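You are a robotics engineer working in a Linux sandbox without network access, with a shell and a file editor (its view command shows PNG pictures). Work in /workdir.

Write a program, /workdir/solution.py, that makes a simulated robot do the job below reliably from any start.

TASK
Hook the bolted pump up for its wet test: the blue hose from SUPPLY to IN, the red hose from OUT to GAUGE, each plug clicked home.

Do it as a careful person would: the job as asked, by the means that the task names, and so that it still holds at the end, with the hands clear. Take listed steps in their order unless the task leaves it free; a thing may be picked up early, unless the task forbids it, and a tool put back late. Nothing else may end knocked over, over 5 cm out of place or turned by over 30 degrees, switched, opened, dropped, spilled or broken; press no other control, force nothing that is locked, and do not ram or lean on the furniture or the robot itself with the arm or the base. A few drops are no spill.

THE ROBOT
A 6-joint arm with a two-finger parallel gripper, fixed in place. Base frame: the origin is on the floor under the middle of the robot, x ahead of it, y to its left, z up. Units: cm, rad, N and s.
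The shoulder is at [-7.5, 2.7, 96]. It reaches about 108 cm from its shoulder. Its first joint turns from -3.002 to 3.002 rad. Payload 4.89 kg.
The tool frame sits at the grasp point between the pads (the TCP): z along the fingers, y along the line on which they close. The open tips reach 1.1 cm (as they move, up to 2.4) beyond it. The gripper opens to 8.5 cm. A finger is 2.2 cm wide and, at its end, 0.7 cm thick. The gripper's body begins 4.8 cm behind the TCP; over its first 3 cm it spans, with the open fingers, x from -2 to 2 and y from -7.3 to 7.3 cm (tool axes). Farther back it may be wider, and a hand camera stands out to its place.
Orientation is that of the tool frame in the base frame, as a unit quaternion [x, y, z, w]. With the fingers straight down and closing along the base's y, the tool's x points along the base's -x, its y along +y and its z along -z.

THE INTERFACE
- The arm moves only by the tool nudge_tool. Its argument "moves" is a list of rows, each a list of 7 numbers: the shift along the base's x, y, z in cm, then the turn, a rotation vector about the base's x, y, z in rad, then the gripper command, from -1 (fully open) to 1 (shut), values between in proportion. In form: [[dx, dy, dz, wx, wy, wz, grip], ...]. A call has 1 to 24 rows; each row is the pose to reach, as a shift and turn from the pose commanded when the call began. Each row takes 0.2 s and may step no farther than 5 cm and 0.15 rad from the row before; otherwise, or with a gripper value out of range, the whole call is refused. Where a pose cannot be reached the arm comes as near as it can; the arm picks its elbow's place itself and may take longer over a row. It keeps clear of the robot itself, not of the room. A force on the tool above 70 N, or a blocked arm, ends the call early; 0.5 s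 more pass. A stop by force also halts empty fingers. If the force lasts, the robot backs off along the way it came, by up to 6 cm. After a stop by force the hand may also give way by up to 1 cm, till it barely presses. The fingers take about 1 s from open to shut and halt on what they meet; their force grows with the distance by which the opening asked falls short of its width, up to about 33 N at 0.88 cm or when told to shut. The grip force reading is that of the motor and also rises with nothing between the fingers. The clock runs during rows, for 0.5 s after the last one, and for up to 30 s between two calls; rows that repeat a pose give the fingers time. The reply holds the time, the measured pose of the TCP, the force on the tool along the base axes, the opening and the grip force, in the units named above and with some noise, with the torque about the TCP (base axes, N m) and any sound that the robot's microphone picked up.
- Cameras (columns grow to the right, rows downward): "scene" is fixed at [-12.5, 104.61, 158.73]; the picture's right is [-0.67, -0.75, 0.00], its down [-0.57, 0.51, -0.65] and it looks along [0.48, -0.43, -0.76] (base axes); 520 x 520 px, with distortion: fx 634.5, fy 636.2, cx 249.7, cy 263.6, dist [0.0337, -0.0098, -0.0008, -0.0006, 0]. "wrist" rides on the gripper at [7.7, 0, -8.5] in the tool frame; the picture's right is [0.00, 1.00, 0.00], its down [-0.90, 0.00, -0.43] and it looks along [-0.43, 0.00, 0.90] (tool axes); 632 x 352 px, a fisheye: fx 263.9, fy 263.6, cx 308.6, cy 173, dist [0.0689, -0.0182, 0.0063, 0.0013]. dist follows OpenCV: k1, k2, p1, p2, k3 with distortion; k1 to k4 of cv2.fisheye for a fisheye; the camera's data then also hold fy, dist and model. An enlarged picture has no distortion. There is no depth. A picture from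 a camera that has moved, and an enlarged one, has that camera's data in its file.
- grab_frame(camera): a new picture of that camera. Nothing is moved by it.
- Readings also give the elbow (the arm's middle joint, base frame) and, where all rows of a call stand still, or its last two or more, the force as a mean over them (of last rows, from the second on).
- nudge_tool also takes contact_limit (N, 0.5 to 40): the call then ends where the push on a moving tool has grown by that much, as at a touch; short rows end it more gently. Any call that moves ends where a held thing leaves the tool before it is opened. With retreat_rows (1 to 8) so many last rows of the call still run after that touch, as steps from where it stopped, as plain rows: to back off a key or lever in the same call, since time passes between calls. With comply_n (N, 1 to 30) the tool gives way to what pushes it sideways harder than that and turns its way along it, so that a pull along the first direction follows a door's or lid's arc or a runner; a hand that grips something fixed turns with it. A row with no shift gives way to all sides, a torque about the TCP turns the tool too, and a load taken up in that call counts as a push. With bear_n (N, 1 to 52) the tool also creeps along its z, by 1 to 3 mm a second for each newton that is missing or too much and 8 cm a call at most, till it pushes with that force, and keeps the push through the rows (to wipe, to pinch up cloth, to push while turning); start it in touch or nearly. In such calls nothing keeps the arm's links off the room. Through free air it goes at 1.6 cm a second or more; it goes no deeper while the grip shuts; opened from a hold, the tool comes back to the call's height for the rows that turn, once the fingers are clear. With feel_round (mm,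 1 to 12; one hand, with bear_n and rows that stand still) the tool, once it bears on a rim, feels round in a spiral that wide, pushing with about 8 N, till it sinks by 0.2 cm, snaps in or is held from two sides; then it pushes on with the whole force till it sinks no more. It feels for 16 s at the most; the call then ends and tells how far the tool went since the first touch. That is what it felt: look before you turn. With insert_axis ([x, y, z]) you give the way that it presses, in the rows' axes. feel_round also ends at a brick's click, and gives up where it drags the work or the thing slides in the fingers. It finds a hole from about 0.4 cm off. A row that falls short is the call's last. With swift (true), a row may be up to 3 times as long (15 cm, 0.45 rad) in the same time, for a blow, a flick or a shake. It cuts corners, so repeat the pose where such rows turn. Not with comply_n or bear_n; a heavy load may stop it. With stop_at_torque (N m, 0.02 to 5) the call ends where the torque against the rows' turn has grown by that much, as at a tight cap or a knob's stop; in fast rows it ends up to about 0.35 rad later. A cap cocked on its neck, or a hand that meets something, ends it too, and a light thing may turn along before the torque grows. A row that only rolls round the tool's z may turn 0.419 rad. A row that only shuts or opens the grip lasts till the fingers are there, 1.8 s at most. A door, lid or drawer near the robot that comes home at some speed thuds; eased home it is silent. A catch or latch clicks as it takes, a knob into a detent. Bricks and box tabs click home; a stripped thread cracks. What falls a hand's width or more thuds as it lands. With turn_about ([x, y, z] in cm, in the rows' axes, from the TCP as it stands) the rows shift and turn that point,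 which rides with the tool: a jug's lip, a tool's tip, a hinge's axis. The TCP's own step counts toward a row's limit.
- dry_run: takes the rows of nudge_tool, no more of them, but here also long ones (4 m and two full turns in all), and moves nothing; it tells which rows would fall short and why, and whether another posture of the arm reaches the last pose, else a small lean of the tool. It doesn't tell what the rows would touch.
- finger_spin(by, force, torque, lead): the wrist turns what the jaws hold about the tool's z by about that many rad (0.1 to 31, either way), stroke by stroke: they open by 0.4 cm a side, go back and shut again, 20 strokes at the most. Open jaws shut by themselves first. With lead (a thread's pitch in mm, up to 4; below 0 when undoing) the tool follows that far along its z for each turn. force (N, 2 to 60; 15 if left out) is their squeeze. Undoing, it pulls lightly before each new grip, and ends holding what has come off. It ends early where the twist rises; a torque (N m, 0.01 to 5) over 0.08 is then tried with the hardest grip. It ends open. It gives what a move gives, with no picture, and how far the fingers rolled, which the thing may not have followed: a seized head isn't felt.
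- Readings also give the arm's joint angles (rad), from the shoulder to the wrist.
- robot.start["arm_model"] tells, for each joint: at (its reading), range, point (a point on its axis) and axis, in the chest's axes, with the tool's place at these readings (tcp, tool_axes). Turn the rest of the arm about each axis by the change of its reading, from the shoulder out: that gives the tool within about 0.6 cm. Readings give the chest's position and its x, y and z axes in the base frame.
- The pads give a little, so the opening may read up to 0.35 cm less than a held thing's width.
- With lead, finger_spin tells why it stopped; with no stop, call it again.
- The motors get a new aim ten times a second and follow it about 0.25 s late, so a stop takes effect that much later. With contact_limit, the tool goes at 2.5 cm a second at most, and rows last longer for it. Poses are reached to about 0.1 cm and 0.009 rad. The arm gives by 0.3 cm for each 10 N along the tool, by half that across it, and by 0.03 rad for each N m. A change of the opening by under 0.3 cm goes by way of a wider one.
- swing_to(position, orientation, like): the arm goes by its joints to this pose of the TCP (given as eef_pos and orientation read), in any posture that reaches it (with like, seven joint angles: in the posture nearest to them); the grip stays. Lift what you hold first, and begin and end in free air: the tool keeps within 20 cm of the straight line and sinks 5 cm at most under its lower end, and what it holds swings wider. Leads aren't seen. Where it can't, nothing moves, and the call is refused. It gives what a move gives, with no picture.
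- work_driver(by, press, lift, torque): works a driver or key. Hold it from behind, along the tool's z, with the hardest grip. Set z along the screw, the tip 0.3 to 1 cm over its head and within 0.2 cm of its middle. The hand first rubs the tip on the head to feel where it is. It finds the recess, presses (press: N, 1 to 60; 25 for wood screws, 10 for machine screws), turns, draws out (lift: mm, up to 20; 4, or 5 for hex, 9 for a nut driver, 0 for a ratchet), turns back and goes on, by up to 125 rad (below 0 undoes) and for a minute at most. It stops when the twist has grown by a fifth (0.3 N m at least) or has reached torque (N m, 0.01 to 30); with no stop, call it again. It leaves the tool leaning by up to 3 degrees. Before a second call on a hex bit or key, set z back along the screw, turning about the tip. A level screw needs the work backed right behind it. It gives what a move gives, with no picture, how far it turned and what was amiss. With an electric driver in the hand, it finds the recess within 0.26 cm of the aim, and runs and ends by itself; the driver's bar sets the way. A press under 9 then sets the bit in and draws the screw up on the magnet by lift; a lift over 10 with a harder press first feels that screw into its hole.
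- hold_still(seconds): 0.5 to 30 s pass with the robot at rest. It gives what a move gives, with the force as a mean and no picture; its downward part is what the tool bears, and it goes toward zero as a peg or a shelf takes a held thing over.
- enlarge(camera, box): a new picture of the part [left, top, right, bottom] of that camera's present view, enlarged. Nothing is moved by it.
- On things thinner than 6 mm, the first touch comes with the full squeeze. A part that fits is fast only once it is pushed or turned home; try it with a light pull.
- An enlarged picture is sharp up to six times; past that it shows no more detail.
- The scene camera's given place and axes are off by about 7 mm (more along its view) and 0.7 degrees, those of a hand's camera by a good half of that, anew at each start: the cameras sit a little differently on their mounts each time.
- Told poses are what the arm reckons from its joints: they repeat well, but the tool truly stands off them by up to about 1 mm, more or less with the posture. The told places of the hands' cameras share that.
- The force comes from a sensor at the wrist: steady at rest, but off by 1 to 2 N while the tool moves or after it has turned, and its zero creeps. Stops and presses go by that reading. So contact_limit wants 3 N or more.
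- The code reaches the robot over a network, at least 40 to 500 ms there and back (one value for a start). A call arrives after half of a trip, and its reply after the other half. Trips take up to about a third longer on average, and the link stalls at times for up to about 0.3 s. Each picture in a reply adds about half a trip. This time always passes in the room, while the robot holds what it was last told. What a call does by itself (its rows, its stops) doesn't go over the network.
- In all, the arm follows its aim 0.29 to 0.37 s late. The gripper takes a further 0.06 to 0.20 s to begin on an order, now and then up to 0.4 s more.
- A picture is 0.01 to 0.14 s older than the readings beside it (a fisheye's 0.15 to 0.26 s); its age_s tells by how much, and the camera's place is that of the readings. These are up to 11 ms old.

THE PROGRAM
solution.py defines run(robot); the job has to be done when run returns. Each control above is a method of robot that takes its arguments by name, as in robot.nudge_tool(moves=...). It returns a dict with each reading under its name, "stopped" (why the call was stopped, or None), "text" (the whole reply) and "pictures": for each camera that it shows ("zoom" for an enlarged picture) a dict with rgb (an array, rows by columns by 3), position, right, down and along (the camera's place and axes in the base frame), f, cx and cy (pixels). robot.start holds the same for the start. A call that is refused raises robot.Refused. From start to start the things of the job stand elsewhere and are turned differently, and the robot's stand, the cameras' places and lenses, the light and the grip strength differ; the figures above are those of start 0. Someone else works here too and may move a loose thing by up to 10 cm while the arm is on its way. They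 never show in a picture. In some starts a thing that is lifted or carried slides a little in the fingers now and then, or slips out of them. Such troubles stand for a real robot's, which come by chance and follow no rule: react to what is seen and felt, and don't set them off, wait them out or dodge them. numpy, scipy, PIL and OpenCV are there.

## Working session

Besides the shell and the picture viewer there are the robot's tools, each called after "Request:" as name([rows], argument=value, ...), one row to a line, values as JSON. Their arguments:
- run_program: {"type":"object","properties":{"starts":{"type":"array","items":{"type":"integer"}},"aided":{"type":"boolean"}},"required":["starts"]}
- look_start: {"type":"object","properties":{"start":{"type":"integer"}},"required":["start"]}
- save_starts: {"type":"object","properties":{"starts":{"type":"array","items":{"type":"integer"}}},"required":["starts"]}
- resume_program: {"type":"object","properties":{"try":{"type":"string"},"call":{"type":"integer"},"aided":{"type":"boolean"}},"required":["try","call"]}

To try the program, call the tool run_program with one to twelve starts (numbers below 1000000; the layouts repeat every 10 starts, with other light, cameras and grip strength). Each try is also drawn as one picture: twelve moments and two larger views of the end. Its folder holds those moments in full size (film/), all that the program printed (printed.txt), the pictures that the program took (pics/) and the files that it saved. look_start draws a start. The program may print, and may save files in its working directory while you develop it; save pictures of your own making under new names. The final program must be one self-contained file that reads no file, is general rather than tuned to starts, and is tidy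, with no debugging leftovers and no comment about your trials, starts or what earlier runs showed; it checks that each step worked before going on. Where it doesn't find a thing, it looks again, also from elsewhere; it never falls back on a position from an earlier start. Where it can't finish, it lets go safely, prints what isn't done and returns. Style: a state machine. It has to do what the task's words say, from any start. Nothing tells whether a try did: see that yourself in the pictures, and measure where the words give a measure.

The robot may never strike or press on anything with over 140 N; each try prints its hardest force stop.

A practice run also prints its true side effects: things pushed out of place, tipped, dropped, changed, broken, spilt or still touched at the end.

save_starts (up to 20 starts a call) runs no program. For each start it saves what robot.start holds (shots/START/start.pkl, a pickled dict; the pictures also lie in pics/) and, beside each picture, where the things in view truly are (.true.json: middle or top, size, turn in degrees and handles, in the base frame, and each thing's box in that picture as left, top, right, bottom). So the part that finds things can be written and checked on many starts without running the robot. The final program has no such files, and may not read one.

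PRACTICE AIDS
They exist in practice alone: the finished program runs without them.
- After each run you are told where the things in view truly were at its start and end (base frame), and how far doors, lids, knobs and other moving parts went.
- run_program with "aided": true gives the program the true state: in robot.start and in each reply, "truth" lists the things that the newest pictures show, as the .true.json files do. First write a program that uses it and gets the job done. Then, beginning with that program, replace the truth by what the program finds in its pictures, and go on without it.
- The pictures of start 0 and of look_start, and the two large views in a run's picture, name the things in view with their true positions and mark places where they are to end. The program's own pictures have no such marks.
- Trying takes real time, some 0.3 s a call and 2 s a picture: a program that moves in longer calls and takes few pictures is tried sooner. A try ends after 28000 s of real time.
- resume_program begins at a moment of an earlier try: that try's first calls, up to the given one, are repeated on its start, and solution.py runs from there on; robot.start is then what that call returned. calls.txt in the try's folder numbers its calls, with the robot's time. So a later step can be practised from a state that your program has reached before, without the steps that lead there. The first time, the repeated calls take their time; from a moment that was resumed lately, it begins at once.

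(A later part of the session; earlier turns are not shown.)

```bash
cd /workdir && cat src/d_plugs.py src/e_world.py
```

```text
# ---------------------------------------------------------------- finding the plugs
# A plug's pose has its origin in the middle of the hexagon, z toward the nose and x toward a corner.

def tint(rgb, colour):
    """How purely each pixel has a hose's colour: 0 for grey, wood and brass, 1 for the hose."""
    red, green, blue = np.moveaxis(rgb, -1, 0)
    if colour == "blue":
        share = (blue - np.maximum(red, green)) / (blue + 12) / 0.42
    else:
        share = (red - green - 1.2 * np.abs(green - blue)) / (red + 12) / 0.52
    return np.clip(2 * share - 0.6, 0, 1)


def plug_spots(views, tints, bench):
    """Places that look as thick as a plug's hexagon, in its colour, from two sides or more."""
    thickness = [cv2.distanceTransform((t > 0.5).astype(np.uint8), cv2.DIST_L2, 5) for t in tints]
    spots = []
    for view, own in zip(views, thickness):
        for pixel in peaks(blur(own, 1.5), 3.0, 9)[:60]:
            ray = view.rays(pixel)
            distance = 0.87 * view.f / max(sample(own, pixel[None])[0], 1) / (ray @ view.axes[:, 2])
            points = view.position + ray * np.arange(0.7 * distance, 1.4 * distance, 0.2)[:, None]
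            radii = np.array([sample(t, v.project(points)) * v.depth(points) / v.f for v, t in zip(views, thickness)])
            thick = (radii > 0.6) & (radii < 1.35)
            possible = (bench.distance(points) > 0.2) & ((points - bench.middle) @ bench.back < 20)
            score = np.where(possible & (thick.sum(0) >= 2), np.minimum(radii, 0.9).sum(0), 0)
            if score.max() > 0:
                spots.append((score.max(), points[score >= score.max() - 0.02].mean(0)))
    distinct = []
    for _, point in sorted(spots, key=lambda s: -s[0]):
        if all(length(point - other) > 1.5 for other in distinct):
            distinct.append(point)
    return distinct[:8]


class Patch:
    """The hose's colour in one picture, sampled on a small plane across the line of sight."""

    def __init__(self, view, tinted, centre):
        self.centre, self.eye = centre, view.position
        self.axes = frame(centre - view.position, view.axes[:, 0])
        grid = np.stack(np.meshgrid(*[np.arange(-4.2, 4.21, 0.2)] * 2), axis=-1).reshape(-1, 2)
        pixels = view.project(centre + grid @ self.axes[:, :2].T)
        keep = (length(grid) < 4.2) & view.contains(pixels)
        self.grid = grid[keep]
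        self.seen = sample(blur(tinted, 0.07 * view.f / length(centre - self.eye)), pixels)[keep]
        self.weight = np.where(length(self.grid) < 2.4, 1.0, 0.5)

    def drawn(self, centre, axis):
        """The colour that a plug and the first piece of its hose would show here."""
        offset, axis = (centre - self.centre) @ self.axes, axis @ self.axes
        flat = self.grid * (1 + offset[2] / length(self.centre - self.eye)) - offset[:2]
        way = unit(axis[:2] + 1e-9)
        along, across = flat @ way, flat @ [-way[1], way[0]]
        parts = [(-7.0, FERRULE_END, HOSE_RADIUS, 1), (FERRULE_END, -HEX_HALF, FERRULE_RADIUS, 0),
                 (-HEX_HALF, HEX_HALF, 0.95 * HEX_RADIUS, 1), (HEX_HALF, NOSE_END, NOSE_RADIUS, 0)]
        image = np.zeros(len(flat))
        for start, end, radius, coloured in parts if axis[2] < 0 else parts[::-1]:
            bulge = abs(axis[2]) * np.sqrt(np.maximum(radius ** 2 - across ** 2, 0))
            ends = np.minimum(along - start * length(axis[:2]), end * length(axis[:2]) - along) + bulge
            cover = np.clip(0.5 + np.minimum(ends, radius - np.abs(across)) / 0.3, 0, 1)
            image += cover * (coloured - image)
        return image

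    def misfit(self, centre, axis):
        return self.weight * (self.drawn(centre, axis) - self.seen)

    def overlap(self, centre, axis):
        drawn = self.drawn(centre, axis)
        return self.weight @ np.minimum(drawn, self.seen) / max(self.weight @ np.maximum(drawn, self.seen), 20)


def rough_plug(views, tints, spot):
    """The plug pose near the spot that best explains the colour in the pictures, and how well (0 to 1)."""
    patches = [Patch(view, tinted, spot) for view, tinted in zip(views, tints)]
    patches = [patch for patch in patches if patch.seen[length(patch.grid) < 0.8].sum() > 25]
    if len(patches) < 2:
        return None, 0.0

    def misfit(x):
        return np.concatenate([patch.misfit(x[:3], unit(x[3:])) for patch in patches] + [[length(x[3:]) - 1]])

    directions = [heading(2.39996 * k, np.arcsin((2 * k + 1) / 200 - 1)) for k in range(200)]
    directions.sort(key=lambda d: np.sum(misfit(np.concatenate([spot, d])) ** 2))
    starts = [directions[0], -directions[0], next(d for d in directions if abs(d @ directions[0]) < 0.85)]
    x = min((least_squares(misfit, np.concatenate([spot, d]), max_nfev=25) for d in starts), key=lambda f: f.cost).x
    centre, axis = x[:3], unit(x[3:])
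    return (centre, frame(axis, np.roll(axis, 1) * [1, -1, 2])), sorted(p.overlap(centre, axis) for p in patches)[-2]


def find_plugs(views, colour, bench):
    """Rough poses of the plugs of this colour that two pictures or more show, best first."""
    tints = [tint(blur(view.rgb, 0.8), colour) for view in views]
    fits = [rough_plug(views, tints, spot) for spot in plug_spots(views, tints, bench)]
    plugs = []
    for plug, overlap in sorted(fits, key=lambda f: -f[1]):
        if overlap > 0.55 and all(length(plug[0] - other[0]) > 1.5 for other in plugs):
            plugs.append(plug)
    return plugs


def inside_plug(points, shrink=0.015):
    radius, z = length(points[..., :2]) + shrink, points[..., 2]
    flats = np.max(points @ circle(12)[1::2].T, axis=-1) + shrink
    return ((flats < HEX_RADIUS * np.sqrt(0.75)) & (np.abs(z) < HEX_HALF - shrink)
            | (radius < NOSE_RADIUS) & (z > 0) & (z < NOSE_END - shrink)
            | (radius < FERRULE_RADIUS) & (z < 0) & (z > FERRULE_END + shrink)
            | (radius < HOSE_RADIUS) & (z < 0))


def plug_edges(eye):
    """Points on the edges of a plug that show from the eye (plug axes).

    Returns the points, the edges' directions there, and which of them lie on the hexagon's outline.
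    """
    corners, faces = HEX_RADIUS * circle(6), circle(12)[1::2]
    shown = faces @ eye > HEX_RADIUS * np.sqrt(0.75)
    edges = []
    for k in range(6):
        if shown[k] or shown[k - 1]:
            edges += [(corners[k] + z * UP, UP, shown[k] != shown[k - 1]) for z in np.linspace(-1.1, 1.1, 12)]
        for end in (-1, 1):
            if shown[k] != (end * eye[2] > HEX_HALF):
                side = corners[(k + 1) % 6] - corners[k]
                edges += [(0.95 * (corners[k] + t * side) + end * HEX_HALF * UP, side, True)
                          for t in np.linspace(0.2, 0.8, 5)]
    for radius, end in ((NOSE_RADIUS, NOSE_END), (FERRULE_RADIUS, FERRULE_END)):
        way = np.sign(end)
        for side in (-1, 1):
            flank = radius * heading(azimuth_of(eye) + side * np.arccos(min(radius / length(eye[:2]), 1)))
            edges += [(flank + z * UP, UP, False) for z in np.linspace(way * (HEX_HALF + 0.15), end - way * 0.2, 8)]
    arcs = ((FERRULE_RADIUS - 0.02, FERRULE_END, 0), (NOSE_RADIUS, NOSE_END - NOSE_CHAMFER, 0),
            (NOSE_RADIUS - NOSE_CHAMFER, NOSE_END, np.pi * (eye[2] > NOSE_END)))
    for radius, z, side in arcs:
        for round_by in np.linspace(-0.8, 0.8, 7) + azimuth_of(eye) + side:
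            edges.append((radius * heading(round_by) + z * UP, heading(round_by + np.pi / 2), False))
    points, ways, outline = map(np.array, zip(*edges))
    sights = points[:, None] + unit(eye - points)[:, None] * np.arange(0.15, 4, 0.1)[:, None]
    clear = ~inside_plug(sights).any(1)
    return points[clear], ways[clear], outline[clear]


def match_edges(view, image, colour, plug, reach, outline_only):
    """Pair points of the plug's edges with the picture's edges within reach.

    Returns the points (plug axes), the pixels, the edges' normals, and the share of the outline that was found.
    """
    points, ways, outline = plug_edges((view.position - plug[0]) @ plug[1])
    pixels = view.project(plug[0] + points @ plug[1].T)
    tangents = unit(view.project(plug[0] + (points + 0.05 * ways) @ plug[1].T) - pixels)
    normals = tangents[:, ::-1] * [1, -1]
    normals *= np.where(np.sum(normals * (pixels - view.project(plug[0])), axis=1) < 0, -1, 1)[:, None]
    per_cm = view.f / max(view.depth(plug[0]), 3.0)
    offsets = np.arange(-np.ceil(reach * per_cm) - 1, np.ceil(reach * per_cm) + 1.1, 0.25)
    places = pixels[:, None] + normals[:, None] * offsets[:, None]
    slope = length(sample(image, places + normals[:, None]) - sample(image, places - normals[:, None]))
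    aside = normals[:, None] * max(3.5, 0.04 * per_cm)
    leaves_colour = tint(sample(image, places - aside), colour) - tint(sample(image, places + aside), colour) > 0.35
    slope *= (leaves_colour | ~outline[:, None]) & view.contains(places, 5)
    best = slope.argmax(1)
    found = (slope.max(1) > 2.5) & (best > 0) & (best < len(offsets) - 1) & (outline | (not outline_only))
    share = np.sum(found & outline) / max(outline.sum(), 1)
    return points[found], places[np.arange(len(best)), best][found], normals[found] / per_cm, share


def fit_plug(views, colour, guess, belief=None):
    """Refine a plug's pose on its edges.  Returns it with the share of its outline found in each picture.

    belief(pose) gives further errors to keep small.
    """
    images = [blur(view.rgb, 1.0) for view in views]

    def improve(plug, reach, outline_only):
        matches = [match_edges(v, image, colour, plug, reach, outline_only) for v, image in zip(views, images)]

        def moved(x):
            return plug[0] + x[:3], turn(x[3:]) @ plug[1]

        def misfit(x):
            centre, axes = moved(x)
            errors = [np.sum((view.project(centre + points @ axes.T) - pixels) * normals, axis=1)
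                      for view, (points, pixels, normals, _) in zip(views, matches)]
            scaled = np.concatenate(errors) / (reach / 5)
            robust = np.sign(scaled) * np.sqrt(np.log1p(scaled ** 2))
            roll = x[3:] @ plug[1][:, 2] / (0.02 if outline_only else 0.5)
            return np.concatenate([robust, x / 0.5, [roll], belief((centre, axes)) if belief else []])

        fit = least_squares(misfit, np.zeros(6), max_nfev=12)
        count = sum(len(match[0]) for match in matches)
        merit = np.sum(np.exp(-fit.fun[:count] ** 2)) - 0.5 * np.sum(fit.fun[count:] ** 2)
        return moved(fit.x), merit, [match[3] for match in matches]

    results = []
    for roll in np.arange(6) * np.pi / 18:
        result = ((guess[0], guess[1] @ turn(roll * UP)),)
        for stage in ((0.4, True), (0.2, True), (0.12, False), (0.06, False), (0.04, False)):
            result = improve(result[0], *stage)
        results.append(result)
    plug, _, shares = max(results, key=lambda r: r[1])
    return plug, shares


def colour_overlap(view, colour, plug):
    """How well (0 to 1) the colour in a picture agrees with a plug at this pose."""
    return Patch(view, tint(blur(view.rgb, 1.0), colour), plug[0]).overlap(plug[0], plug[1][:, 2])


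# ---------------------------------------------------------------- the bench and the arm as models

# Boxes (from, to) of each unit about the middle of its two sockets: backward, to the left, up from the bench.
MANIFOLD_BOXES = [((-2.8, -9.7, 0), (19.5, 9.7, 0.6)), ((-1.6, -7.4, 0), (1.6, 7.4, 8.8))]
TANK_BOXES = MANIFOLD_BOXES + [((4.8, -7.2, 0), (19.5, 7.2, 17.5)), ((10.0, -2.3, 0), (14.8, 2.3, 19.2))]
STAND_BOXES = MANIFOLD_BOXES + [((0.0, -4.5, 0), (14.0, 4.5, 5.0)), ((8.0, -4.5, 0), (9.5, -3.1, 17.0)),
                                ((6.5, -7.5, 15.0), (10.5, -0.1, 22.5))]
PUMP_BOXES = [((-6.2, -11.0, 0), (19.0, 11.0, 0.6)), ((-2.0, -4.5, 0), (17.0, 4.5, 10.0)),
              ((-1.4, -8.3, 3.5), (1.4, 8.3, 9.0))]


class Bench:
    """The sockets, and the fixed things round them as boxes."""

    def __init__(self, sockets):
        self.sockets = sockets
        self.top = np.mean([p[2] for p in sockets.values()]) - SOCKET_HEIGHT
        self.left = unit((sockets["GAUGE"] - sockets["SUPPLY"]) * [1, 1, 0])
        self.back = np.cross(self.left, UP)
        self.middle = np.append((sockets["IN"] + sockets["OUT"])[:2] / 2, self.top)
        boxes = []
        for k, unit_boxes in enumerate((TANK_BOXES, PUMP_BOXES, STAND_BOXES)):
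            a, b = (sockets[name] for name in SOCKET_NAMES[2 * k:2 * k + 2])
            axes = frame(UP, np.cross(b - a, UP))
            origin = np.append((a + b)[:2] / 2, self.top)
            for low, high in np.array(unit_boxes):
                boxes.append((origin + axes @ (low + high) / 2, axes, (high - low) / 2))
            boxes += [(p - 1.5 * UP, axes, np.array([1.0, 1.0, 1.5])) for p in (a, b)]
        centres, axes, self.halves = map(np.array, zip(*boxes))
        self.axes = np.hstack(axes)
        self.centres = np.einsum("ni,nij->nj", centres, axes)

    def distance(self, points):
        """From each point to the nearest fixed surface; below zero inside."""
        beyond = np.abs((points @ self.axes).reshape(len(points), -1, 3) - self.centres) - self.halves
        to_boxes = length(np.maximum(beyond, 0)) + np.minimum(beyond.max(-1), 0)
        return np.minimum(to_boxes.min(-1), points[:, 2] - self.top)

    def hides(self, point, eye, skip=2.0):
        sight = point + unit(eye - point) * np.arange(skip, length(eye - point), 0.7)[:, None]
        return bool(np.any(self.distance(sight) < 0))


def finger_reach(opening):
    """How far the fingertips stand beyond the TCP."""
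    return 2.4 - 1.3 * (max(opening - 1.0, 0.0) / 7.5) ** 2.2


def hand_balls(opening):
    """Rows of x, y, z (tool axes) and radius that cover the hand and its camera."""
    tip, gap = finger_reach(opening), opening / 2
    balls = [(0, 0, z, 4.0) for z in (-10, -13, -16, -19, -22, -26)]
    balls += [(0, y, -6.8, 2.1) for y in (-2, 0, 2)]
    balls += [(-3.8, y, -9.2, 2.0) for y in (-1, 1)]
    balls += [(8.2, 0, -9.6, 2.1), (5.5, 0, -11.3, 1.5)]
    for side in (-1, 1):
        for x in (-1, 1):
            balls += [(x * (FINGER_HALF_WIDTH - 0.1), side * (gap + y), tip - 0.1, 0.1) for y in (0.1, 0.6)]
            balls += [(x * 0.55, side * (gap + 0.6), tip - z, 0.6) for z in (1.2, 2.4, 3.6)]
        balls += [(0, side * (gap + 1.6), tip - 5.0, 1.5), (0, side * (4.0 + 0.35 * gap), -5.5, 1.7),
                  (0, side * 4.5, -8.0, 1.7)]
    return np.array(balls, float)


class ArmModel:
    """Kinematics of the six joints, in the elbow-up posture."""

    def __init__(self, start):
        model = start["arm_model"]
        points, axes = np.array(model["point"]), np.array(model["axis"])
        self.base = np.array(start["chest position"]) + points[0]
        self.upper, self.fore = (length(np.cross(points[b] - points[a], axes[1])) for a, b in ((1, 3), (3, 4)))
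        self.fore_offset, self.offset = (points[[4, 5]] - points[0]) @ axes[1]
        self.link = abs((points[6] - points[5]) @ axes[5])
        self.hand = (np.array(model["tcp"]) - points[5]) @ axes[6]
        self.range = np.delete(np.array(model["range"]), 2, axis=0) + [0.08, -0.08]
        self.range[2, 0] = 0.3                      # not stretched out
        self.range[4] = 0.3, np.pi - 0.3            # nor with the wrist's axes in line

    def joints(self, pose):
        """The joint angles of a pose; None if it is out of reach."""
        position, axes = pose
        wrist = position - self.hand * axes[:, 2] - self.base
        if length(wrist[:2]) < self.offset + 12:
            return None
        pan = azimuth_of(wrist) - np.arcsin(self.offset / length(wrist[:2]))
        out, side = heading(pan), heading(pan + np.pi / 2)
        link = unit(np.cross(axes[:, 2], side))
        far, high = (wrist - self.link * link) @ out, (wrist - self.link * link)[2]
        bend = (far ** 2 + high ** 2 - self.upper ** 2 - self.fore ** 2) / (2 * self.upper * self.fore)
        if abs(bend) > 1:
            return None
        elbow = np.arccos(bend)
        lift = np.arctan2(far, high) - np.arctan2(self.fore * np.sin(elbow), self.upper + self.fore * bend)
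        roll = np.arctan2(link @ axes[:, 1], -link @ axes[:, 0])
        q = np.array([pan, lift, elbow, lift + elbow + np.arctan2(link[2], link @ out),
                      angle(axes[:, 2], side), roll])
        return q if np.all((q > self.range[:, 0]) & (q < self.range[:, 1])) else None

    def chain(self, q):
        """Elbow, the three corners of the wrist, and the tool's axes."""
        out, side = heading(q[0]), heading(q[0] + np.pi / 2)
        elbow = self.base + self.fore_offset * side + self.upper * (np.sin(q[1]) * out + np.cos(q[1]) * UP)
        first = elbow + self.fore * (np.sin(q[1] + q[2]) * out + np.cos(q[1] + q[2]) * UP)
        second = first + (self.offset - self.fore_offset) * side
        link = heading(q[0], q[1] + q[2] - q[3])
        z = np.cos(q[4]) * side + np.sin(q[4]) * np.cross(side, link)
        x = -np.cos(q[5]) * link - np.sin(q[5]) * np.cross(z, link)
        return elbow, first, second, second + self.link * link, frame(z, x)

    def pose(self, q):
        *_, wrist, axes = self.chain(q)
        return wrist + self.hand * axes[:, 2], axes

    def arm_balls(self, q):
        """Rows of x, y, z and radius that cover the forearm and the wrist."""
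        elbow, first, second, wrist, _ = self.chain(q)
        centres = np.vstack([np.linspace(elbow, first, 10),
                             np.linspace(first - 1.5 * unit(second - first), second, 5),
                             np.linspace(second - 2.5 * unit(wrist - second), wrist, 5)])
        return np.column_stack([centres, np.full(len(centres), 4.5)])
```

```bash
cd /workdir && cat src/f_hand.py src/g_plan.py
```

```text
# ---------------------------------------------------------------- moving and looking

class Setback(Exception):
    """A step did not go as planned."""


class Hand:
    """Moves the tool, keeping the arm off the bench's things, and takes pictures with it."""

    def __init__(self, robot):
        self.robot = robot
        self.model = ArmModel(robot.start)
        self.reading = robot.start
        self.aim = self.pose
        self.opening = FULL_OPENING
        self.bench = None
        self.hoses = {}                     # by colour, balls round the hoses that stand in the air
        self.mount_error = np.zeros(6)
        self.lens = robot.start["pictures"]["wrist"]
        position, axes = self.pose
        self.eye = (self.lens["position"] - position) @ axes
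        self.eye_axes = axes.T @ frame(self.lens["along"], self.lens["right"])

    @property
    def pose(self):
        return np.array(self.reading["eef_pos"], float), Rotation.from_quat(self.reading["orientation"]).as_matrix()

    @property
    def joints(self):
        return np.delete(np.array(self.reading["joint angles"], float), 2)

    @property
    def width(self):
        return self.reading["gripper_width"]

    @property
    def force(self):
        return np.array(self.reading.get("mean force", self.reading["force"]), float)

    def follow(self, poses, rest=1, **options):
        """Go through the poses, one a row, and rest for some rows.  Returns why it stopped early, if it did."""
        poses = list(poses) + [poses[-1]] * rest
        grip = 1 - 2 * self.opening / FULL_OPENING
        for first in range(0, len(poses), 24):
            batch = poses[first:first + 24]
            rows = [np.concatenate([p - self.aim[0], turn_between(self.aim[1], axes), [grip]]).tolist()
                    for p, axes in batch]
            self.reading = self.robot.nudge_tool(moves=rows, **options)
            self.aim = batch[-1]
            astray = length(self.pose[0] - self.aim[0]) > 1.5 or length(turn_between(self.pose[1], self.aim[1])) > 0.1
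            if self.reading["stopped"] or astray:
                self.aim = self.pose
                return self.reading["stopped"] or "the arm fell short"
        return None

    def move(self, pose, step=2.5, rest=1):
        """Straight through free air."""
        stopped = self.follow(line(self.aim, pose, step), rest)
        if stopped:
            raise Setback(f"a move was stopped: {stopped}")

    def set_opening(self, opening):
        self.opening = opening
        self.follow([self.aim], rest=2)

    def clearance(self, q, opening, pad_allowance=0.0, hoses=None):
        """The least distance from the arm and hand to the fixed things and the hoses in the air.

        The finger pads count as farther off than they are by pad_allowance.
        """
        if q is None:
            return -np.inf
        position, axes = self.model.pose(q)
        hand = hand_balls(opening)
        hand[:, :3] = position + hand[:, :3] @ axes.T
        hand[hand[:, 3] < 1.0, 3] -= pad_allowance
        arm = self.model.arm_balls(q)
        balls = np.vstack([hand, arm])
        if self.bench is None:
            room = np.min(balls[:, 2] - balls[:, 3]) - (USUAL_BENCH_HEIGHT + 27)
        else:
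            room = np.min(self.bench.distance(balls[:, :3]) - balls[:, 3])
        to_hoses = [gap_between(balls, hose) for hose in (hoses or self.hoses).values()]
        return min(room, gap_between(hand, arm[:10]) + 1.5, *to_hoses)

    def can_follow(self, corners):
        """Whether the joints can take the tool along straight lines through these poses."""
        way = [self.model.joints(pose) for a, b in zip(corners, corners[1:]) for pose in [a] + line(a, b, 3.0, 0.2)]
        return all(q is not None for q in way) and np.abs(np.diff(way, axis=0)).max() < 1.0

    def route(self, goal, margin=2.0):
        """Poses that lead by the joints to the goal's angles, arching over whatever is in the way."""
        start, opening = self.joints, max(self.opening, self.width)
        margin = min(margin, self.clearance(start, opening) - 0.2, self.clearance(goal, opening) - 0.2)
        raised = np.array([0, -1.0, 0, -1.0, 0, 0])
        for first, last in sorted(itertools.product((0, 0.1, 0.2, 0.35), repeat=2), key=sum):
            corners = [start, start + first * raised, goal + last * raised, goal]
            way = []
            for a, b in zip(corners, corners[1:]):
                probe = [self.model.pose(q) for q in np.linspace(a, b, 7)]
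                rows = max(max(length(n[0] - m[0]) / 3.5, length(turn_between(m[1], n[1])) / 0.125)
                           for m, n in zip(probe, probe[1:]))
                way += list(np.linspace(a, b, int(np.ceil(6 * rows)) + 1)[1:])
            if all(self.clearance(q, opening) >= margin for q in way):
                return [self.model.pose(q) for q in way or [goal]]
        return None

    def travel(self, pose, rest=2):
        goal = self.model.joints(pose)
        way = None if goal is None else self.route(goal)
        if way is None:
            raise Setback("no clear way leads there")
        stopped = self.follow(way, rest)
        if stopped:
            raise Setback(f"a move was stopped: {stopped}")

    def picture(self, target, radius):
        """An enlarged picture from the wrist camera of the ball of this radius round the target."""
        position, axes = self.pose
        local = (target - position - axes @ self.eye) @ axes @ self.eye_axes - self.mount_error[:3]
        lens = self.lens
        matrix = np.array([[lens["f"], 0, lens["cx"]], [0, lens["fy"], lens["cy"]], [0, 0, 1]])
        flat = (local[:2] / max(local[2], 1.0)).reshape(1, 1, 2)
        middle = cv2.fisheye.distortPoints(flat, matrix, np.array(lens["dist"], float)).ravel()
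        half = np.clip(lens["f"] * np.arctan(radius / length(local)), 50, 175)
        size = np.array(lens["rgb"].shape[1::-1])
        middle = np.clip(middle, 50, size - 50)
        box = np.concatenate([np.maximum(middle - half, 0), np.minimum(middle + half, size)])
        reply = self.robot.enlarge(camera="wrist", box=[int(round(b)) for b in box])
        return View(reply["pictures"]["zoom"], self.mount_error)

    def face(self, target, azimuth, dip, distance, roll=0.0):
        """Bring the camera as near as it can come to looking at the target from this side.  False if it can't."""
        above_fingers = frame(self.eye_axes @ [0, -0.25, 1], self.eye_axes[:, 0])
        changes = itertools.product((0, -0.25, 0.25, -0.5, 0.5, -0.9, 0.9), (0, -0.15, 0.15, -0.3, 0.3),
                                    (0, 4, 8, 14), (0, -0.4, 0.4, -0.8, 0.8, -1.3, 1.3))
        for round_by, dip_by, back_by, roll_by in sorted(changes, key=lambda c: np.abs(c) @ [1, 1.6, 0.07, 0.4]):
            sight = heading(azimuth + round_by, dip + dip_by)
            eye = target - (distance + back_by) * sight
            level = heading(azimuth + round_by + np.pi / 2)
            axes = turn(sight * (roll + roll_by)) @ frame(sight, level) @ above_fingers.T
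            goal = self.model.joints((eye - axes @ self.eye, axes))
            if self.clearance(goal, max(self.opening, self.width)) < 2.0:
                continue
            if self.bench is not None and self.bench.hides(target, eye) or self.route(goal) is None:
                continue
            self.travel(self.model.pose(goal))
            return True
        return False

    def bearing(self, point):
        """The compass direction in which the arm stretches to reach a point."""
        return azimuth_of(point - self.model.base)


def gap_between(balls, others):
    return np.min(length(balls[:, None, :3] - others[:, :3]) - balls[:, None, 3] - others[:, 3])


# ---------------------------------------------------------------- planning grips

def relative(pose, to):
    return (pose[0] - to[0]) @ to[1], to[1].T @ pose[1]


def absolute(pose, within):
    return within[0] + within[1] @ pose[0], within[1] @ pose[1]


def shifted(pose, by):
    return pose[0] + by, pose[1]


def backed_off(pose, by):
    return shifted(pose, -by * pose[1][:, 2])


def grip_pose(plug, lean, inward, bite):
    """The tool's pose that grips the hexagon.

    The fingers come in along inward (square to the plug) and toward the nose, at the angle lean to the plug's
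    axis.  They reach past the axis by bite and stay behind the face that will sit on the socket.  The camera is
    on the nose's side, or with a negative lean on the hose's.
    """
    axis, tip = plug[1][:, 2], finger_reach(2 * HEX_RADIUS)
    sine, cosine = abs(np.sin(lean)), np.cos(lean)
    along = FINGER_HALF_WIDTH * sine + tip * cosine + 0.3 - HEX_HALF
    deep = FINGER_HALF_WIDTH * abs(cosine) + tip * sine - bite
    return plug[0] - along * axis - deep * inward, frame(axis * cosine + inward * sine, np.sign(lean) * axis)


def over_socket(held, socket, azimuth, height):
    """The tool's pose, facing azimuth, that holds the plug upright and this far above its seat in the socket."""
    axes = frame(-UP, heading(azimuth)) @ frame(held[1][:, 2], UP).T
    return socket + (HEX_HALF + height) * UP - axes @ held[0], axes


def seat_of(socket):
    return socket + HEX_HALF * UP, frame(-UP, heading(0))


def hose_balls(first, second):
    """Balls round the curve that a hose roughly takes between two plugs; wider where that is less sure."""
    t = np.linspace(0, 1, 17)[:, None]
    step = HOSE_LENGTH / (len(t) - 1)
    start, end = ([plug[0], plug[0] - step * plug[1][:, 2]] for plug in (first, second))
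    arch = (1 - t) * start[1] + t * end[1] + 12 * np.sin(np.pi * t) * UP

    def curve(x):
        return np.vstack([start, x.reshape(-1, 3), end[::-1]])

    def strain(x):
        points = curve(x)
        stretch, bend = length(np.diff(points, axis=0)) - step, np.diff(points, 2, axis=0)
        return np.concatenate([6 * stretch, bend.ravel(), 0.02 * (points[:, 2] - first[0][2] + 20)])

    points = curve(least_squares(strain, arch[2:-2].ravel(), max_nfev=60).x)
    return np.column_stack([points, 0.8 + 1.2 * np.sin(np.pi * t) ** 2])


def standing_plug(bench, socket, azimuth):
    """Where the loose end comes to stand when the hose arches from a socket toward azimuth."""
    way = heading(azimuth)
    return np.append(socket[:2] + 7.2 * way[:2], bench.top + NOSE_END), frame(-UP - 0.28 * way, way)


def arch_azimuth(tool_azimuth, side):
    """The way that a hose arches from an upright plug in the fingers, if it bends to this side (1 is left)."""
    return tool_azimuth + side * 1.2


def seatings(hand, held, socket, hoses):
    """(azimuth, room) for each side from which the hand can seat a plug that it holds like this."""
    options = []
    for azimuth in azimuth_of(hand.bench.back) + np.radians(np.arange(-40, 91, 5)):
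        seated = over_socket(held, socket, azimuth, 0.0)
        others = (shifted(seated, -UP), shifted(seated, 2 * HOVER * UP), backed_off(seated, 8.0))
        if all(hand.model.joints(pose) is not None for pose in others):
            room = hand.clearance(hand.model.joints(seated), GRIP_OPENING, pad_allowance=3.0, hoses=hoses)
            if room > 0.8:
                options.append((azimuth, room))
    return options


def grips(hand, plug, lean):
    """(pose, bite, room) for each side from which the fingers can get round the plug at this lean."""
    options = []
    for inward in circle(36) @ frame(plug[1][:, 2], heading(0.0, 1.56)).T:
        for bite in (1.1, 0.85, 0.6):
            pose = grip_pose(plug, lean, inward, bite)
            q = hand.model.joints(pose) if pose[1][2, 2] < -0.15 else None
            if hand.clearance(q, GRIP_OPENING) > 0.05:
                corners = [backed_off(pose, STAND_OFF), pose, shifted(pose, 4 * UP)]
                room = min(hand.clearance(hand.model.joints(c), GRIP_OPENING, pad_allowance=3.0) for c in corners[:2])
                if room > 0.6 and hand.can_follow(corners):
                    options.append((pose, bite, room))
                break
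    return options


def tethered_way(bench, grip, held, socket, azimuth):
    """Corners of the way for a plug whose hose is fast at its other end: up first, then across."""
    hover = over_socket(held, socket, azimuth, HOVER)
    centre, axes = absolute(held, grip)
    upright = swing(axes[:, 2], -UP) @ grip[1]
    raised = np.append(centre[:2] - 1.5 * bench.back[:2], max(socket[2] + HEX_HALF + HOVER + 0.5, centre[2] + 3))
    return [shifted(grip, 3 * UP), (raised - upright @ held[0], upright), hover]


Plan = namedtuple("Plan", "cost plug lean bite grip azimuth side lay_at")


def plan_plugging(hand, colour, plug, other, socket, tethered):
    """The best grip on a plug with the side from which to seat it; other is the hose's other plug, if known.

    A first plug is seated so that the loose end comes to stand in the open, a second so that the hose twists least.
    """
    bench, plans = hand.bench, []
    hoses_then = dict(hand.hoses)
    if tethered:
        hoses_then[colour] = hose_balls(other, seat_of(socket))[:-2]
    for lean in np.radians(np.arange(30, 76, 5)):
        options = grips(hand, plug, lean)
        ways_in = seatings(hand, relative(plug, options[0][0]), socket, hoses_then) if options else []
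        for (grip, bite, grip_room), (azimuth, seat_room) in itertools.product(options, ways_in):
            cost = abs(lean - 0.9) + max(2.2 - grip_room, 0) ** 2 + max(2.2 - seat_room, 0) ** 2
            side = 1 if other is None else np.sign((other[0] - plug[0]) @ grip[1][:, 1])
            if tethered:
                facing = azimuth_of(swing(plug[1][:, 2], -UP) @ grip[1][:, 2])
                hose_swing = azimuth_of(socket - other[0]) - azimuth_of(plug[0] - other[0])
                cost += 0.4 * abs(wrap(azimuth - facing - hose_swing))
            else:
                cost += 1.5 * wrap(arch_azimuth(azimuth, side) - azimuth_of(bench.left - bench.back)) ** 2
                cost += 3 * abs(grip[1][2, 1])
            plans.append(Plan(cost, plug, lean, bite, grip, azimuth, side, None))
    for plan in sorted(plans, key=lambda p: p.cost):
        way = tethered_way(bench, plan.grip, relative(plug, plan.grip), socket, plan.azimuth)
        if not tethered or hand.can_follow(way):
            return plan
    return None


def plan_relaying(hand, colour, plug, other, socket, worth):
    """A grip on a lying plug and a pose to let go of it at, from where plugging it in costs less than worth."""
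    bench = hand.bench
    options = [(lean, *option) for lean in np.radians([90, 100, 80, 110, 70, 120, 60, -90, -100, -80, -70])
               for option in sorted(grips(hand, plug, lean), key=lambda o: abs(o[0][1][2, 1]))[:1]]
    level = swing(plug[1][:, 2], unit(plug[1][:, 2] * [1, 1, 0]))
    aside = (plug[0] - bench.middle) @ bench.left
    for pull, ahead, yaw in itertools.product((8, 14, 22, 40), (14, 10), (0, 0.4, -0.4, 0.9, -0.9)):
        place = bench.middle - ahead * bench.back + (aside - np.clip(aside, -pull, pull)) * bench.left
        laid = place + HEX_RADIUS * UP, turn(yaw * UP) @ level @ plug[1]
        for lean, grip, bite, _ in options:
            end = absolute(relative(grip, plug), laid)
            way = [grip, shifted(grip, 3 * UP), shifted(end, 3 * UP), end]
            if hand.can_follow(way) and hand.clearance(hand.model.joints(end), GRIP_OPENING) > 0:
                then = plan_plugging(hand, colour, laid, other and absolute(relative(other, plug), laid), socket, False)
                if then and then.cost < worth:
                    return Plan(then.cost, plug, lean, bite, grip, None, None, end)
                break
    return None


def plan_first_plug(hand, colour, plugs, socket):
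    """Choose the end of a loose hose to plug in first, or to lay down better where the arm can't get at it well."""
    ends = [(plug, next((other for other in plugs if other is not plug), None)) for plug in plugs]
    plans = []
    for yaw in (0, 0.2, -0.2):          # shutting fingers turn a lying plug by this much
        for plug, other in ends:
            plans.append(plan_plugging(hand, colour, (plug[0], turn(yaw * UP) @ plug[1]), other, socket, False))
        best = min(filter(None, plans), key=lambda plan: plan.cost, default=None)
        if best and best.cost < 1.6:
            return best
    ends.sort(key=lambda end: 0 if end[1] is None else np.cross(end[0][1][:, 2], end[1][0] - end[0][0])[2])
    for plug, other in ends:
        relaying = plan_relaying(hand, colour, plug, other, socket, 1.3 if best else np.inf)
        if relaying:
            return relaying
    return best
```

```bash
cd /workdir && cat e4.py e5.py devlib.py ed.py t7.py t6.py
```

```text
import pickle
np.set_printoptions(precision=2,suppress=True,linewidth=160)
def run(robot):
    h=Hand(robot)
    c=robot.start['pictures']['scene']
    z=USUAL_BENCH_HEIGHT+SOCKET_HEIGHT
    C=c['position']+c['along']*(80-c['position'][2])/c['along'][2];C[2]=z
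    S=[];row=None
    for dx,dy in [(4,-22),(4,-8),(4,8),(4,22),(10,34),(10,0),(10,-34),(10,-46),(16,15),(16,-15)]:
        T=C+[dx,dy,0]
        if not h.face(T,h.bearing(T)*0.3,1.15,34): print('noface');continue
        v=h.picture(T,30);S+=[(v.position,r) for r in socket_rays(v,z)]
        row=socket_row(socket_candidates(S,z))
        if row: break
    print(dx,dy)
    h.bench=Bench(row);obs=[];log=[]
    for names,(da,dip,dist,roll) in [(SOCKET_NAMES[4:0:-1],(-0.7,0.9,14,-0.3)),(SOCKET_NAMES[1:5],(0.3,1.1,32,-1.3)),(SOCKET_NAMES[4:0:-1],(-0.2,1.1,19,1.3))]:
        for n in names:
            if not h.face(row[n],h.bearing(row[n])+da,dip,dist,roll): print('noface');continue
            v=h.picture(row[n],3);p=rim_of(v,row[n]);log.append((n,v,h.joints))
            if p is not None: obs.append((n,v,(p-v.position)@v.axes))
            else: print('miss',n)
    s,e=adjust(row,obs);print(e[:3],np.degrees(e[3:]),np.array(list(s.values()))[1:5].ravel())
    for n,v,q in log: v.rgb=v.rgb.astype(np.uint8)
    pickle.dump((row,[(n,v.__dict__,q) for n,v,q in log]),open('cal.pkl','wb'))
import pickle
np.set_printoptions(precision=2,suppress=True,linewidth=160)
def run(robot):
    h=Hand(robot);LOG={}
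    def keep(k,vs,*x):
        LOG[k]=([dict(v.__dict__,rgb=v.rgb.astype(np.uint8)) for v in vs],)+x; pickle.dump(LOG,open('log.pkl','wb'))
    def tr(tag):
        r=robot.enlarge(camera='scene',box=[100,60,440,400])
        print(tag,[(t['centre'],t.get('tilt'),t.get('yaw')) for t in r['truth'] if t['name']=='blue hose plug'])
    row={n:np.array([41,64.1+d,84.85]) for n,d in zip(SOCKET_NAMES,(-24.4,-16.8,0,13.77,30.6,38.2))}
    h.bench=Bench(row);obs=[]
    for names,(da,dip,dist,roll) in [(SOCKET_NAMES[1:3],(-0.7,0.9,14,-0.3)),(SOCKET_NAMES[1:3],(0.3,1.1,26,-1.3)),(SOCKET_NAMES[1:3],(-0.2,1.1,19,1.3))]:
        for n in names:
            h.face(row[n],h.bearing(row[n])+da,dip,dist,roll)
            v=h.picture(row[n],3);p=rim_of(v,row[n])
            if p is not None: obs.append((n,v,(p-v.position)@v.axes))
    row,h.mount_error=adjust(row,obs);print(h.mount_error,row['SUPPLY']);h.bench=B=Bench(row)
    T=row['SUPPLY']+[-14,4,-10];V=[]
    for da in (-.9,.3):
        h.face(T,h.bearing(T)+da,1.05,36);V.append(h.picture(T,22))
    P=find_plugs(V,'blue',B);print([(p[0],p[1][:,2]) for p in P])
    p=min(P,key=lambda p:p[0][0]);V=[]
    for da in (-1.2,.5):
        h.face(p[0],h.bearing(p[0])+da,1.0,18);V.append(h.picture(p[0],4))
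    p,sh=fit_plug(V,'blue',p);print(p[0],p[1][:,2],sh);keep('lying',V,p)
    g=grip_pose(p,np.radians(55),-UP,0.6)
    h.opening=4.5;h.travel(backed_off(g,5));V.append(h.picture(p[0],4))
    p,sh=fit_plug(V,'blue',p);print(p[0],p[1][:,2],sh);keep('lying',V,p)
    g=grip_pose(p,np.radians(55),-UP,0.6);h.move(backed_off(g,4));h.move(g,1.0);print(h.force);h.set_opening(0);print(h.force,h.width)
    h.move(shifted(g,6*UP),1.5,2)
    held=relative(p,g);print('plan',held[0],held[1][:,2])
    def inhand(k):
        w=absolute(held,h.pose);v=h.picture(w[0],3);f,sh=fit_plug([v],'blue',w);r=relative(f,h.pose);print('held',r[0],r[1][:,2],sh,f[0],h.width);keep(k,[v],f,h.pose);return r
    inhand('h1');tr('lifted')
    S=row['SUPPLY'];az=1.0
    h.travel(shifted(over_socket(held,S,az,6),-12*B.back));inhand('h2');tr('turned')
    h.move(over_socket(held,S,az,3),1.5,2);inhand('h3');tr('over')
    for z in np.arange(1.5,-0.5,-0.15):
        st=h.follow([over_socket(held,S,az,z)],rest=2)
        print(round(z,2),absolute(held,h.pose)[0]-S-HEX_HALF*UP,h.force,h.reading['ft_torque'],st,{k:v for k,v in h.reading.items() if 'sound' in k or 'hear' in k})
        if 'click' in h.reading['text']: print(h.reading['text'].split('\n')[-3:],h.reading.keys())
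    inhand('h4');tr('in')
    for z in (0,.2,.4):
        st=h.follow([over_socket(held,S,az,z)],rest=2);print(z,absolute(held,h.pose)[0]-S-HEX_HALF*UP,h.force)
        if h.force[2]<-5: break
    h.follow([over_socket(held,S,az,0)]);h.set_opening(4.5);tr('open');h.move(backed_off(h.aim,10),1.5);tr('away')
    T=S+[-5,6,-8];V=[]
    for az in (-.5,.2,.9):
        print(h.face(T,az,.7,32));V.append(h.picture(T+5*UP,18))
    P=find_plugs(V,'blue',B);print([(p[0],p[1][:,2]) for p in P]);keep('standing',V,P);tr('end')
import json,cv2,numpy as np,glob,pickle
exec(''.join(open(f).read() for f in sorted(glob.glob('/workdir/src/*.py'))))
np.set_printoptions(precision=2,suppress=True,linewidth=160)
def load(f,err=np.zeros(6)):
    c=json.load(open(f[:-4]+'.json'));c['rgb']=cv2.imread(f)[:,:,::-1].copy()
    return View(c,err)
def bgr(v): return np.ascontiguousarray(v.rgb[:,:,::-1]).astype(np.uint8)
from mont import mont
def mkview(d):
    v=View.__new__(View);v.__dict__.update(d);v.rgb=v.rgb.astype(np.float32);return v
def draw_plug(v,plug,im=None,col=(0,255,0)):
    im=bgr(v) if im is None else im
    P,W,O=plug_edges((v.position-plug[0])@plug[1])
    for u,o in zip(v.project(plug[0]+P@plug[1].T),O): cv2.circle(im,tuple(np.round(np.clip(u,-3000,3000)*16).astype(int)),24,col if o else (0,255,255),-1,cv2.LINE_AA,4)
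    return im
def sub(f,a,b,n=1):
    f='/workdir/src/'+f+'.py';s=open(f).read()
    assert s.count(a)==n,(s.count(a),a)
    open(f,'w').write(s.replace(a,b))
def between(f,a,b,new):
    f='/workdir/src/'+f+'.py';s=open(f).read()
    assert s.count(a)==1,(s.count(a),a)
    i=s.index(a);j=s.index(b,i)
    open(f,'w').write(s[:i]+new+s[j:])
from devlib import *
import time
class Rb: pass
for s in range(10):
    rb=Rb();rb.start=pickle.load(open(f'shots/{s}/start.pkl','rb'));h=Hand(rb)
    x,y={0:(41,64.1),1:(41,54.1),2:(46,59.1),3:(41,59.1),4:(41,54.1),5:(46,64.1),6:(51,54.1),7:(51,54.1),8:(56,54.1),9:(46,54.1)}[s]
    h.bench=B=Bench({n:np.array([x,y+d,84.85]) for n,d in zip(SOCKET_NAMES,(-24.4,-16.8,0,13.77,30.6,38.2))})
    T=json.load(open(f'shots/{s}/pics/000_scene.true.json'))['things']
    for col,so in (('blue','SUPPLY'),('red','OUT')):
        H=[t for t in T if t['name']==col+' test hose'][0];P=[]
        for t in T:
            if t['name']==col+' hose plug':
                c=np.array(t['centre']);k=min(np.array(H['corners']),key=lambda k:length(k-c));a=unit((c-k)*[1,1,0]);P.append((c-.2*a,frame(a,UP)))
        h.hoses={'blue':hose_balls(seat_of(B.sockets['SUPPLY']),seat_of(B.sockets['IN']))} if col=='red' else {}
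        t=time.time();S=B.sockets[so];pl=plan_first_plug(h,col,P,S)
        out=pl and (('relay',pl.plug[0],pl.lay_at[0],round(float(pl.cost),2)) if pl.lay_at else np.array([pl.cost,np.degrees(pl.lean),np.degrees(pl.azimuth),pl.side]))
        f=standing_plug(B,S,arch_azimuth(pl.azimuth or .7,1));h.hoses[col]=hose_balls(seat_of(S),f)[:-2]
        pl=plan_plugging(h,col,f,seat_of(S),B.sockets['IN' if col=='blue' else 'GAUGE'],True)
        print(s,col,out,'| 2nd',pl and np.array([pl.cost,np.degrees(pl.lean),np.degrees(azimuth_of(pl.grip[1][:,2])),np.degrees(pl.azimuth)]),round(time.time()-t,1))
import devlib
from devlib import *
L=pickle.load(open('runs/007_start0/log.pkl','rb'))
devlib.HEX_HALF=1.3;devlib.NOSE_END=2.7;devlib.FERRULE_END=-2.3
V=[mkview(d) for d in L['lying'][0]];p=L['lying'][1]
def groups(v,p):
    pts,pix,nor,_=match_edges(v,blur(v.rgb,1),'blue',p,0.2,False)
    r=-np.sum((v.project(p[0]+pts@p[1].T)-pix)*nor,1);rad=length(pts[:,:2]);z=pts[:,2];d=devlib
    G={'hexside':(rad>.7)&(abs(z)<1.2),'front':(rad>.7)&(z>1.2),'back':(rad>.7)&(z<-1.2),'nose':(rad<.7)&(z>0)&(z<d.NOSE_END-.01),'tip':z>d.NOSE_END-.01,'fer':(rad<.7)&(z<0)&(z>d.FERRULE_END+.01),'fend':z<d.FERRULE_END+.01}
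    print({k:(round(float(np.median(r[m])),3),int(m.sum())) for k,m in G.items() if m.any()})
p,sh=fit_plug(V,'blue',p);print(p[0],p[1][:,2],np.array(sh))
ims=[]
for v in V: groups(v,p);ims.append(draw_plug(v,p))
for k in ('h1','h2','h3'):
    v=mkview(L[k][0][0]);f,sh=fit_plug([v],'blue',L[k][1]);r=relative(f,L[k][2]);print(r[0],r[1][:,2],np.array(sh));groups(v,f);ims.append(draw_plug(v,f))
mont([i[:,120:520] for i in ims[:4]],'v/m.png',4,632,400)
```

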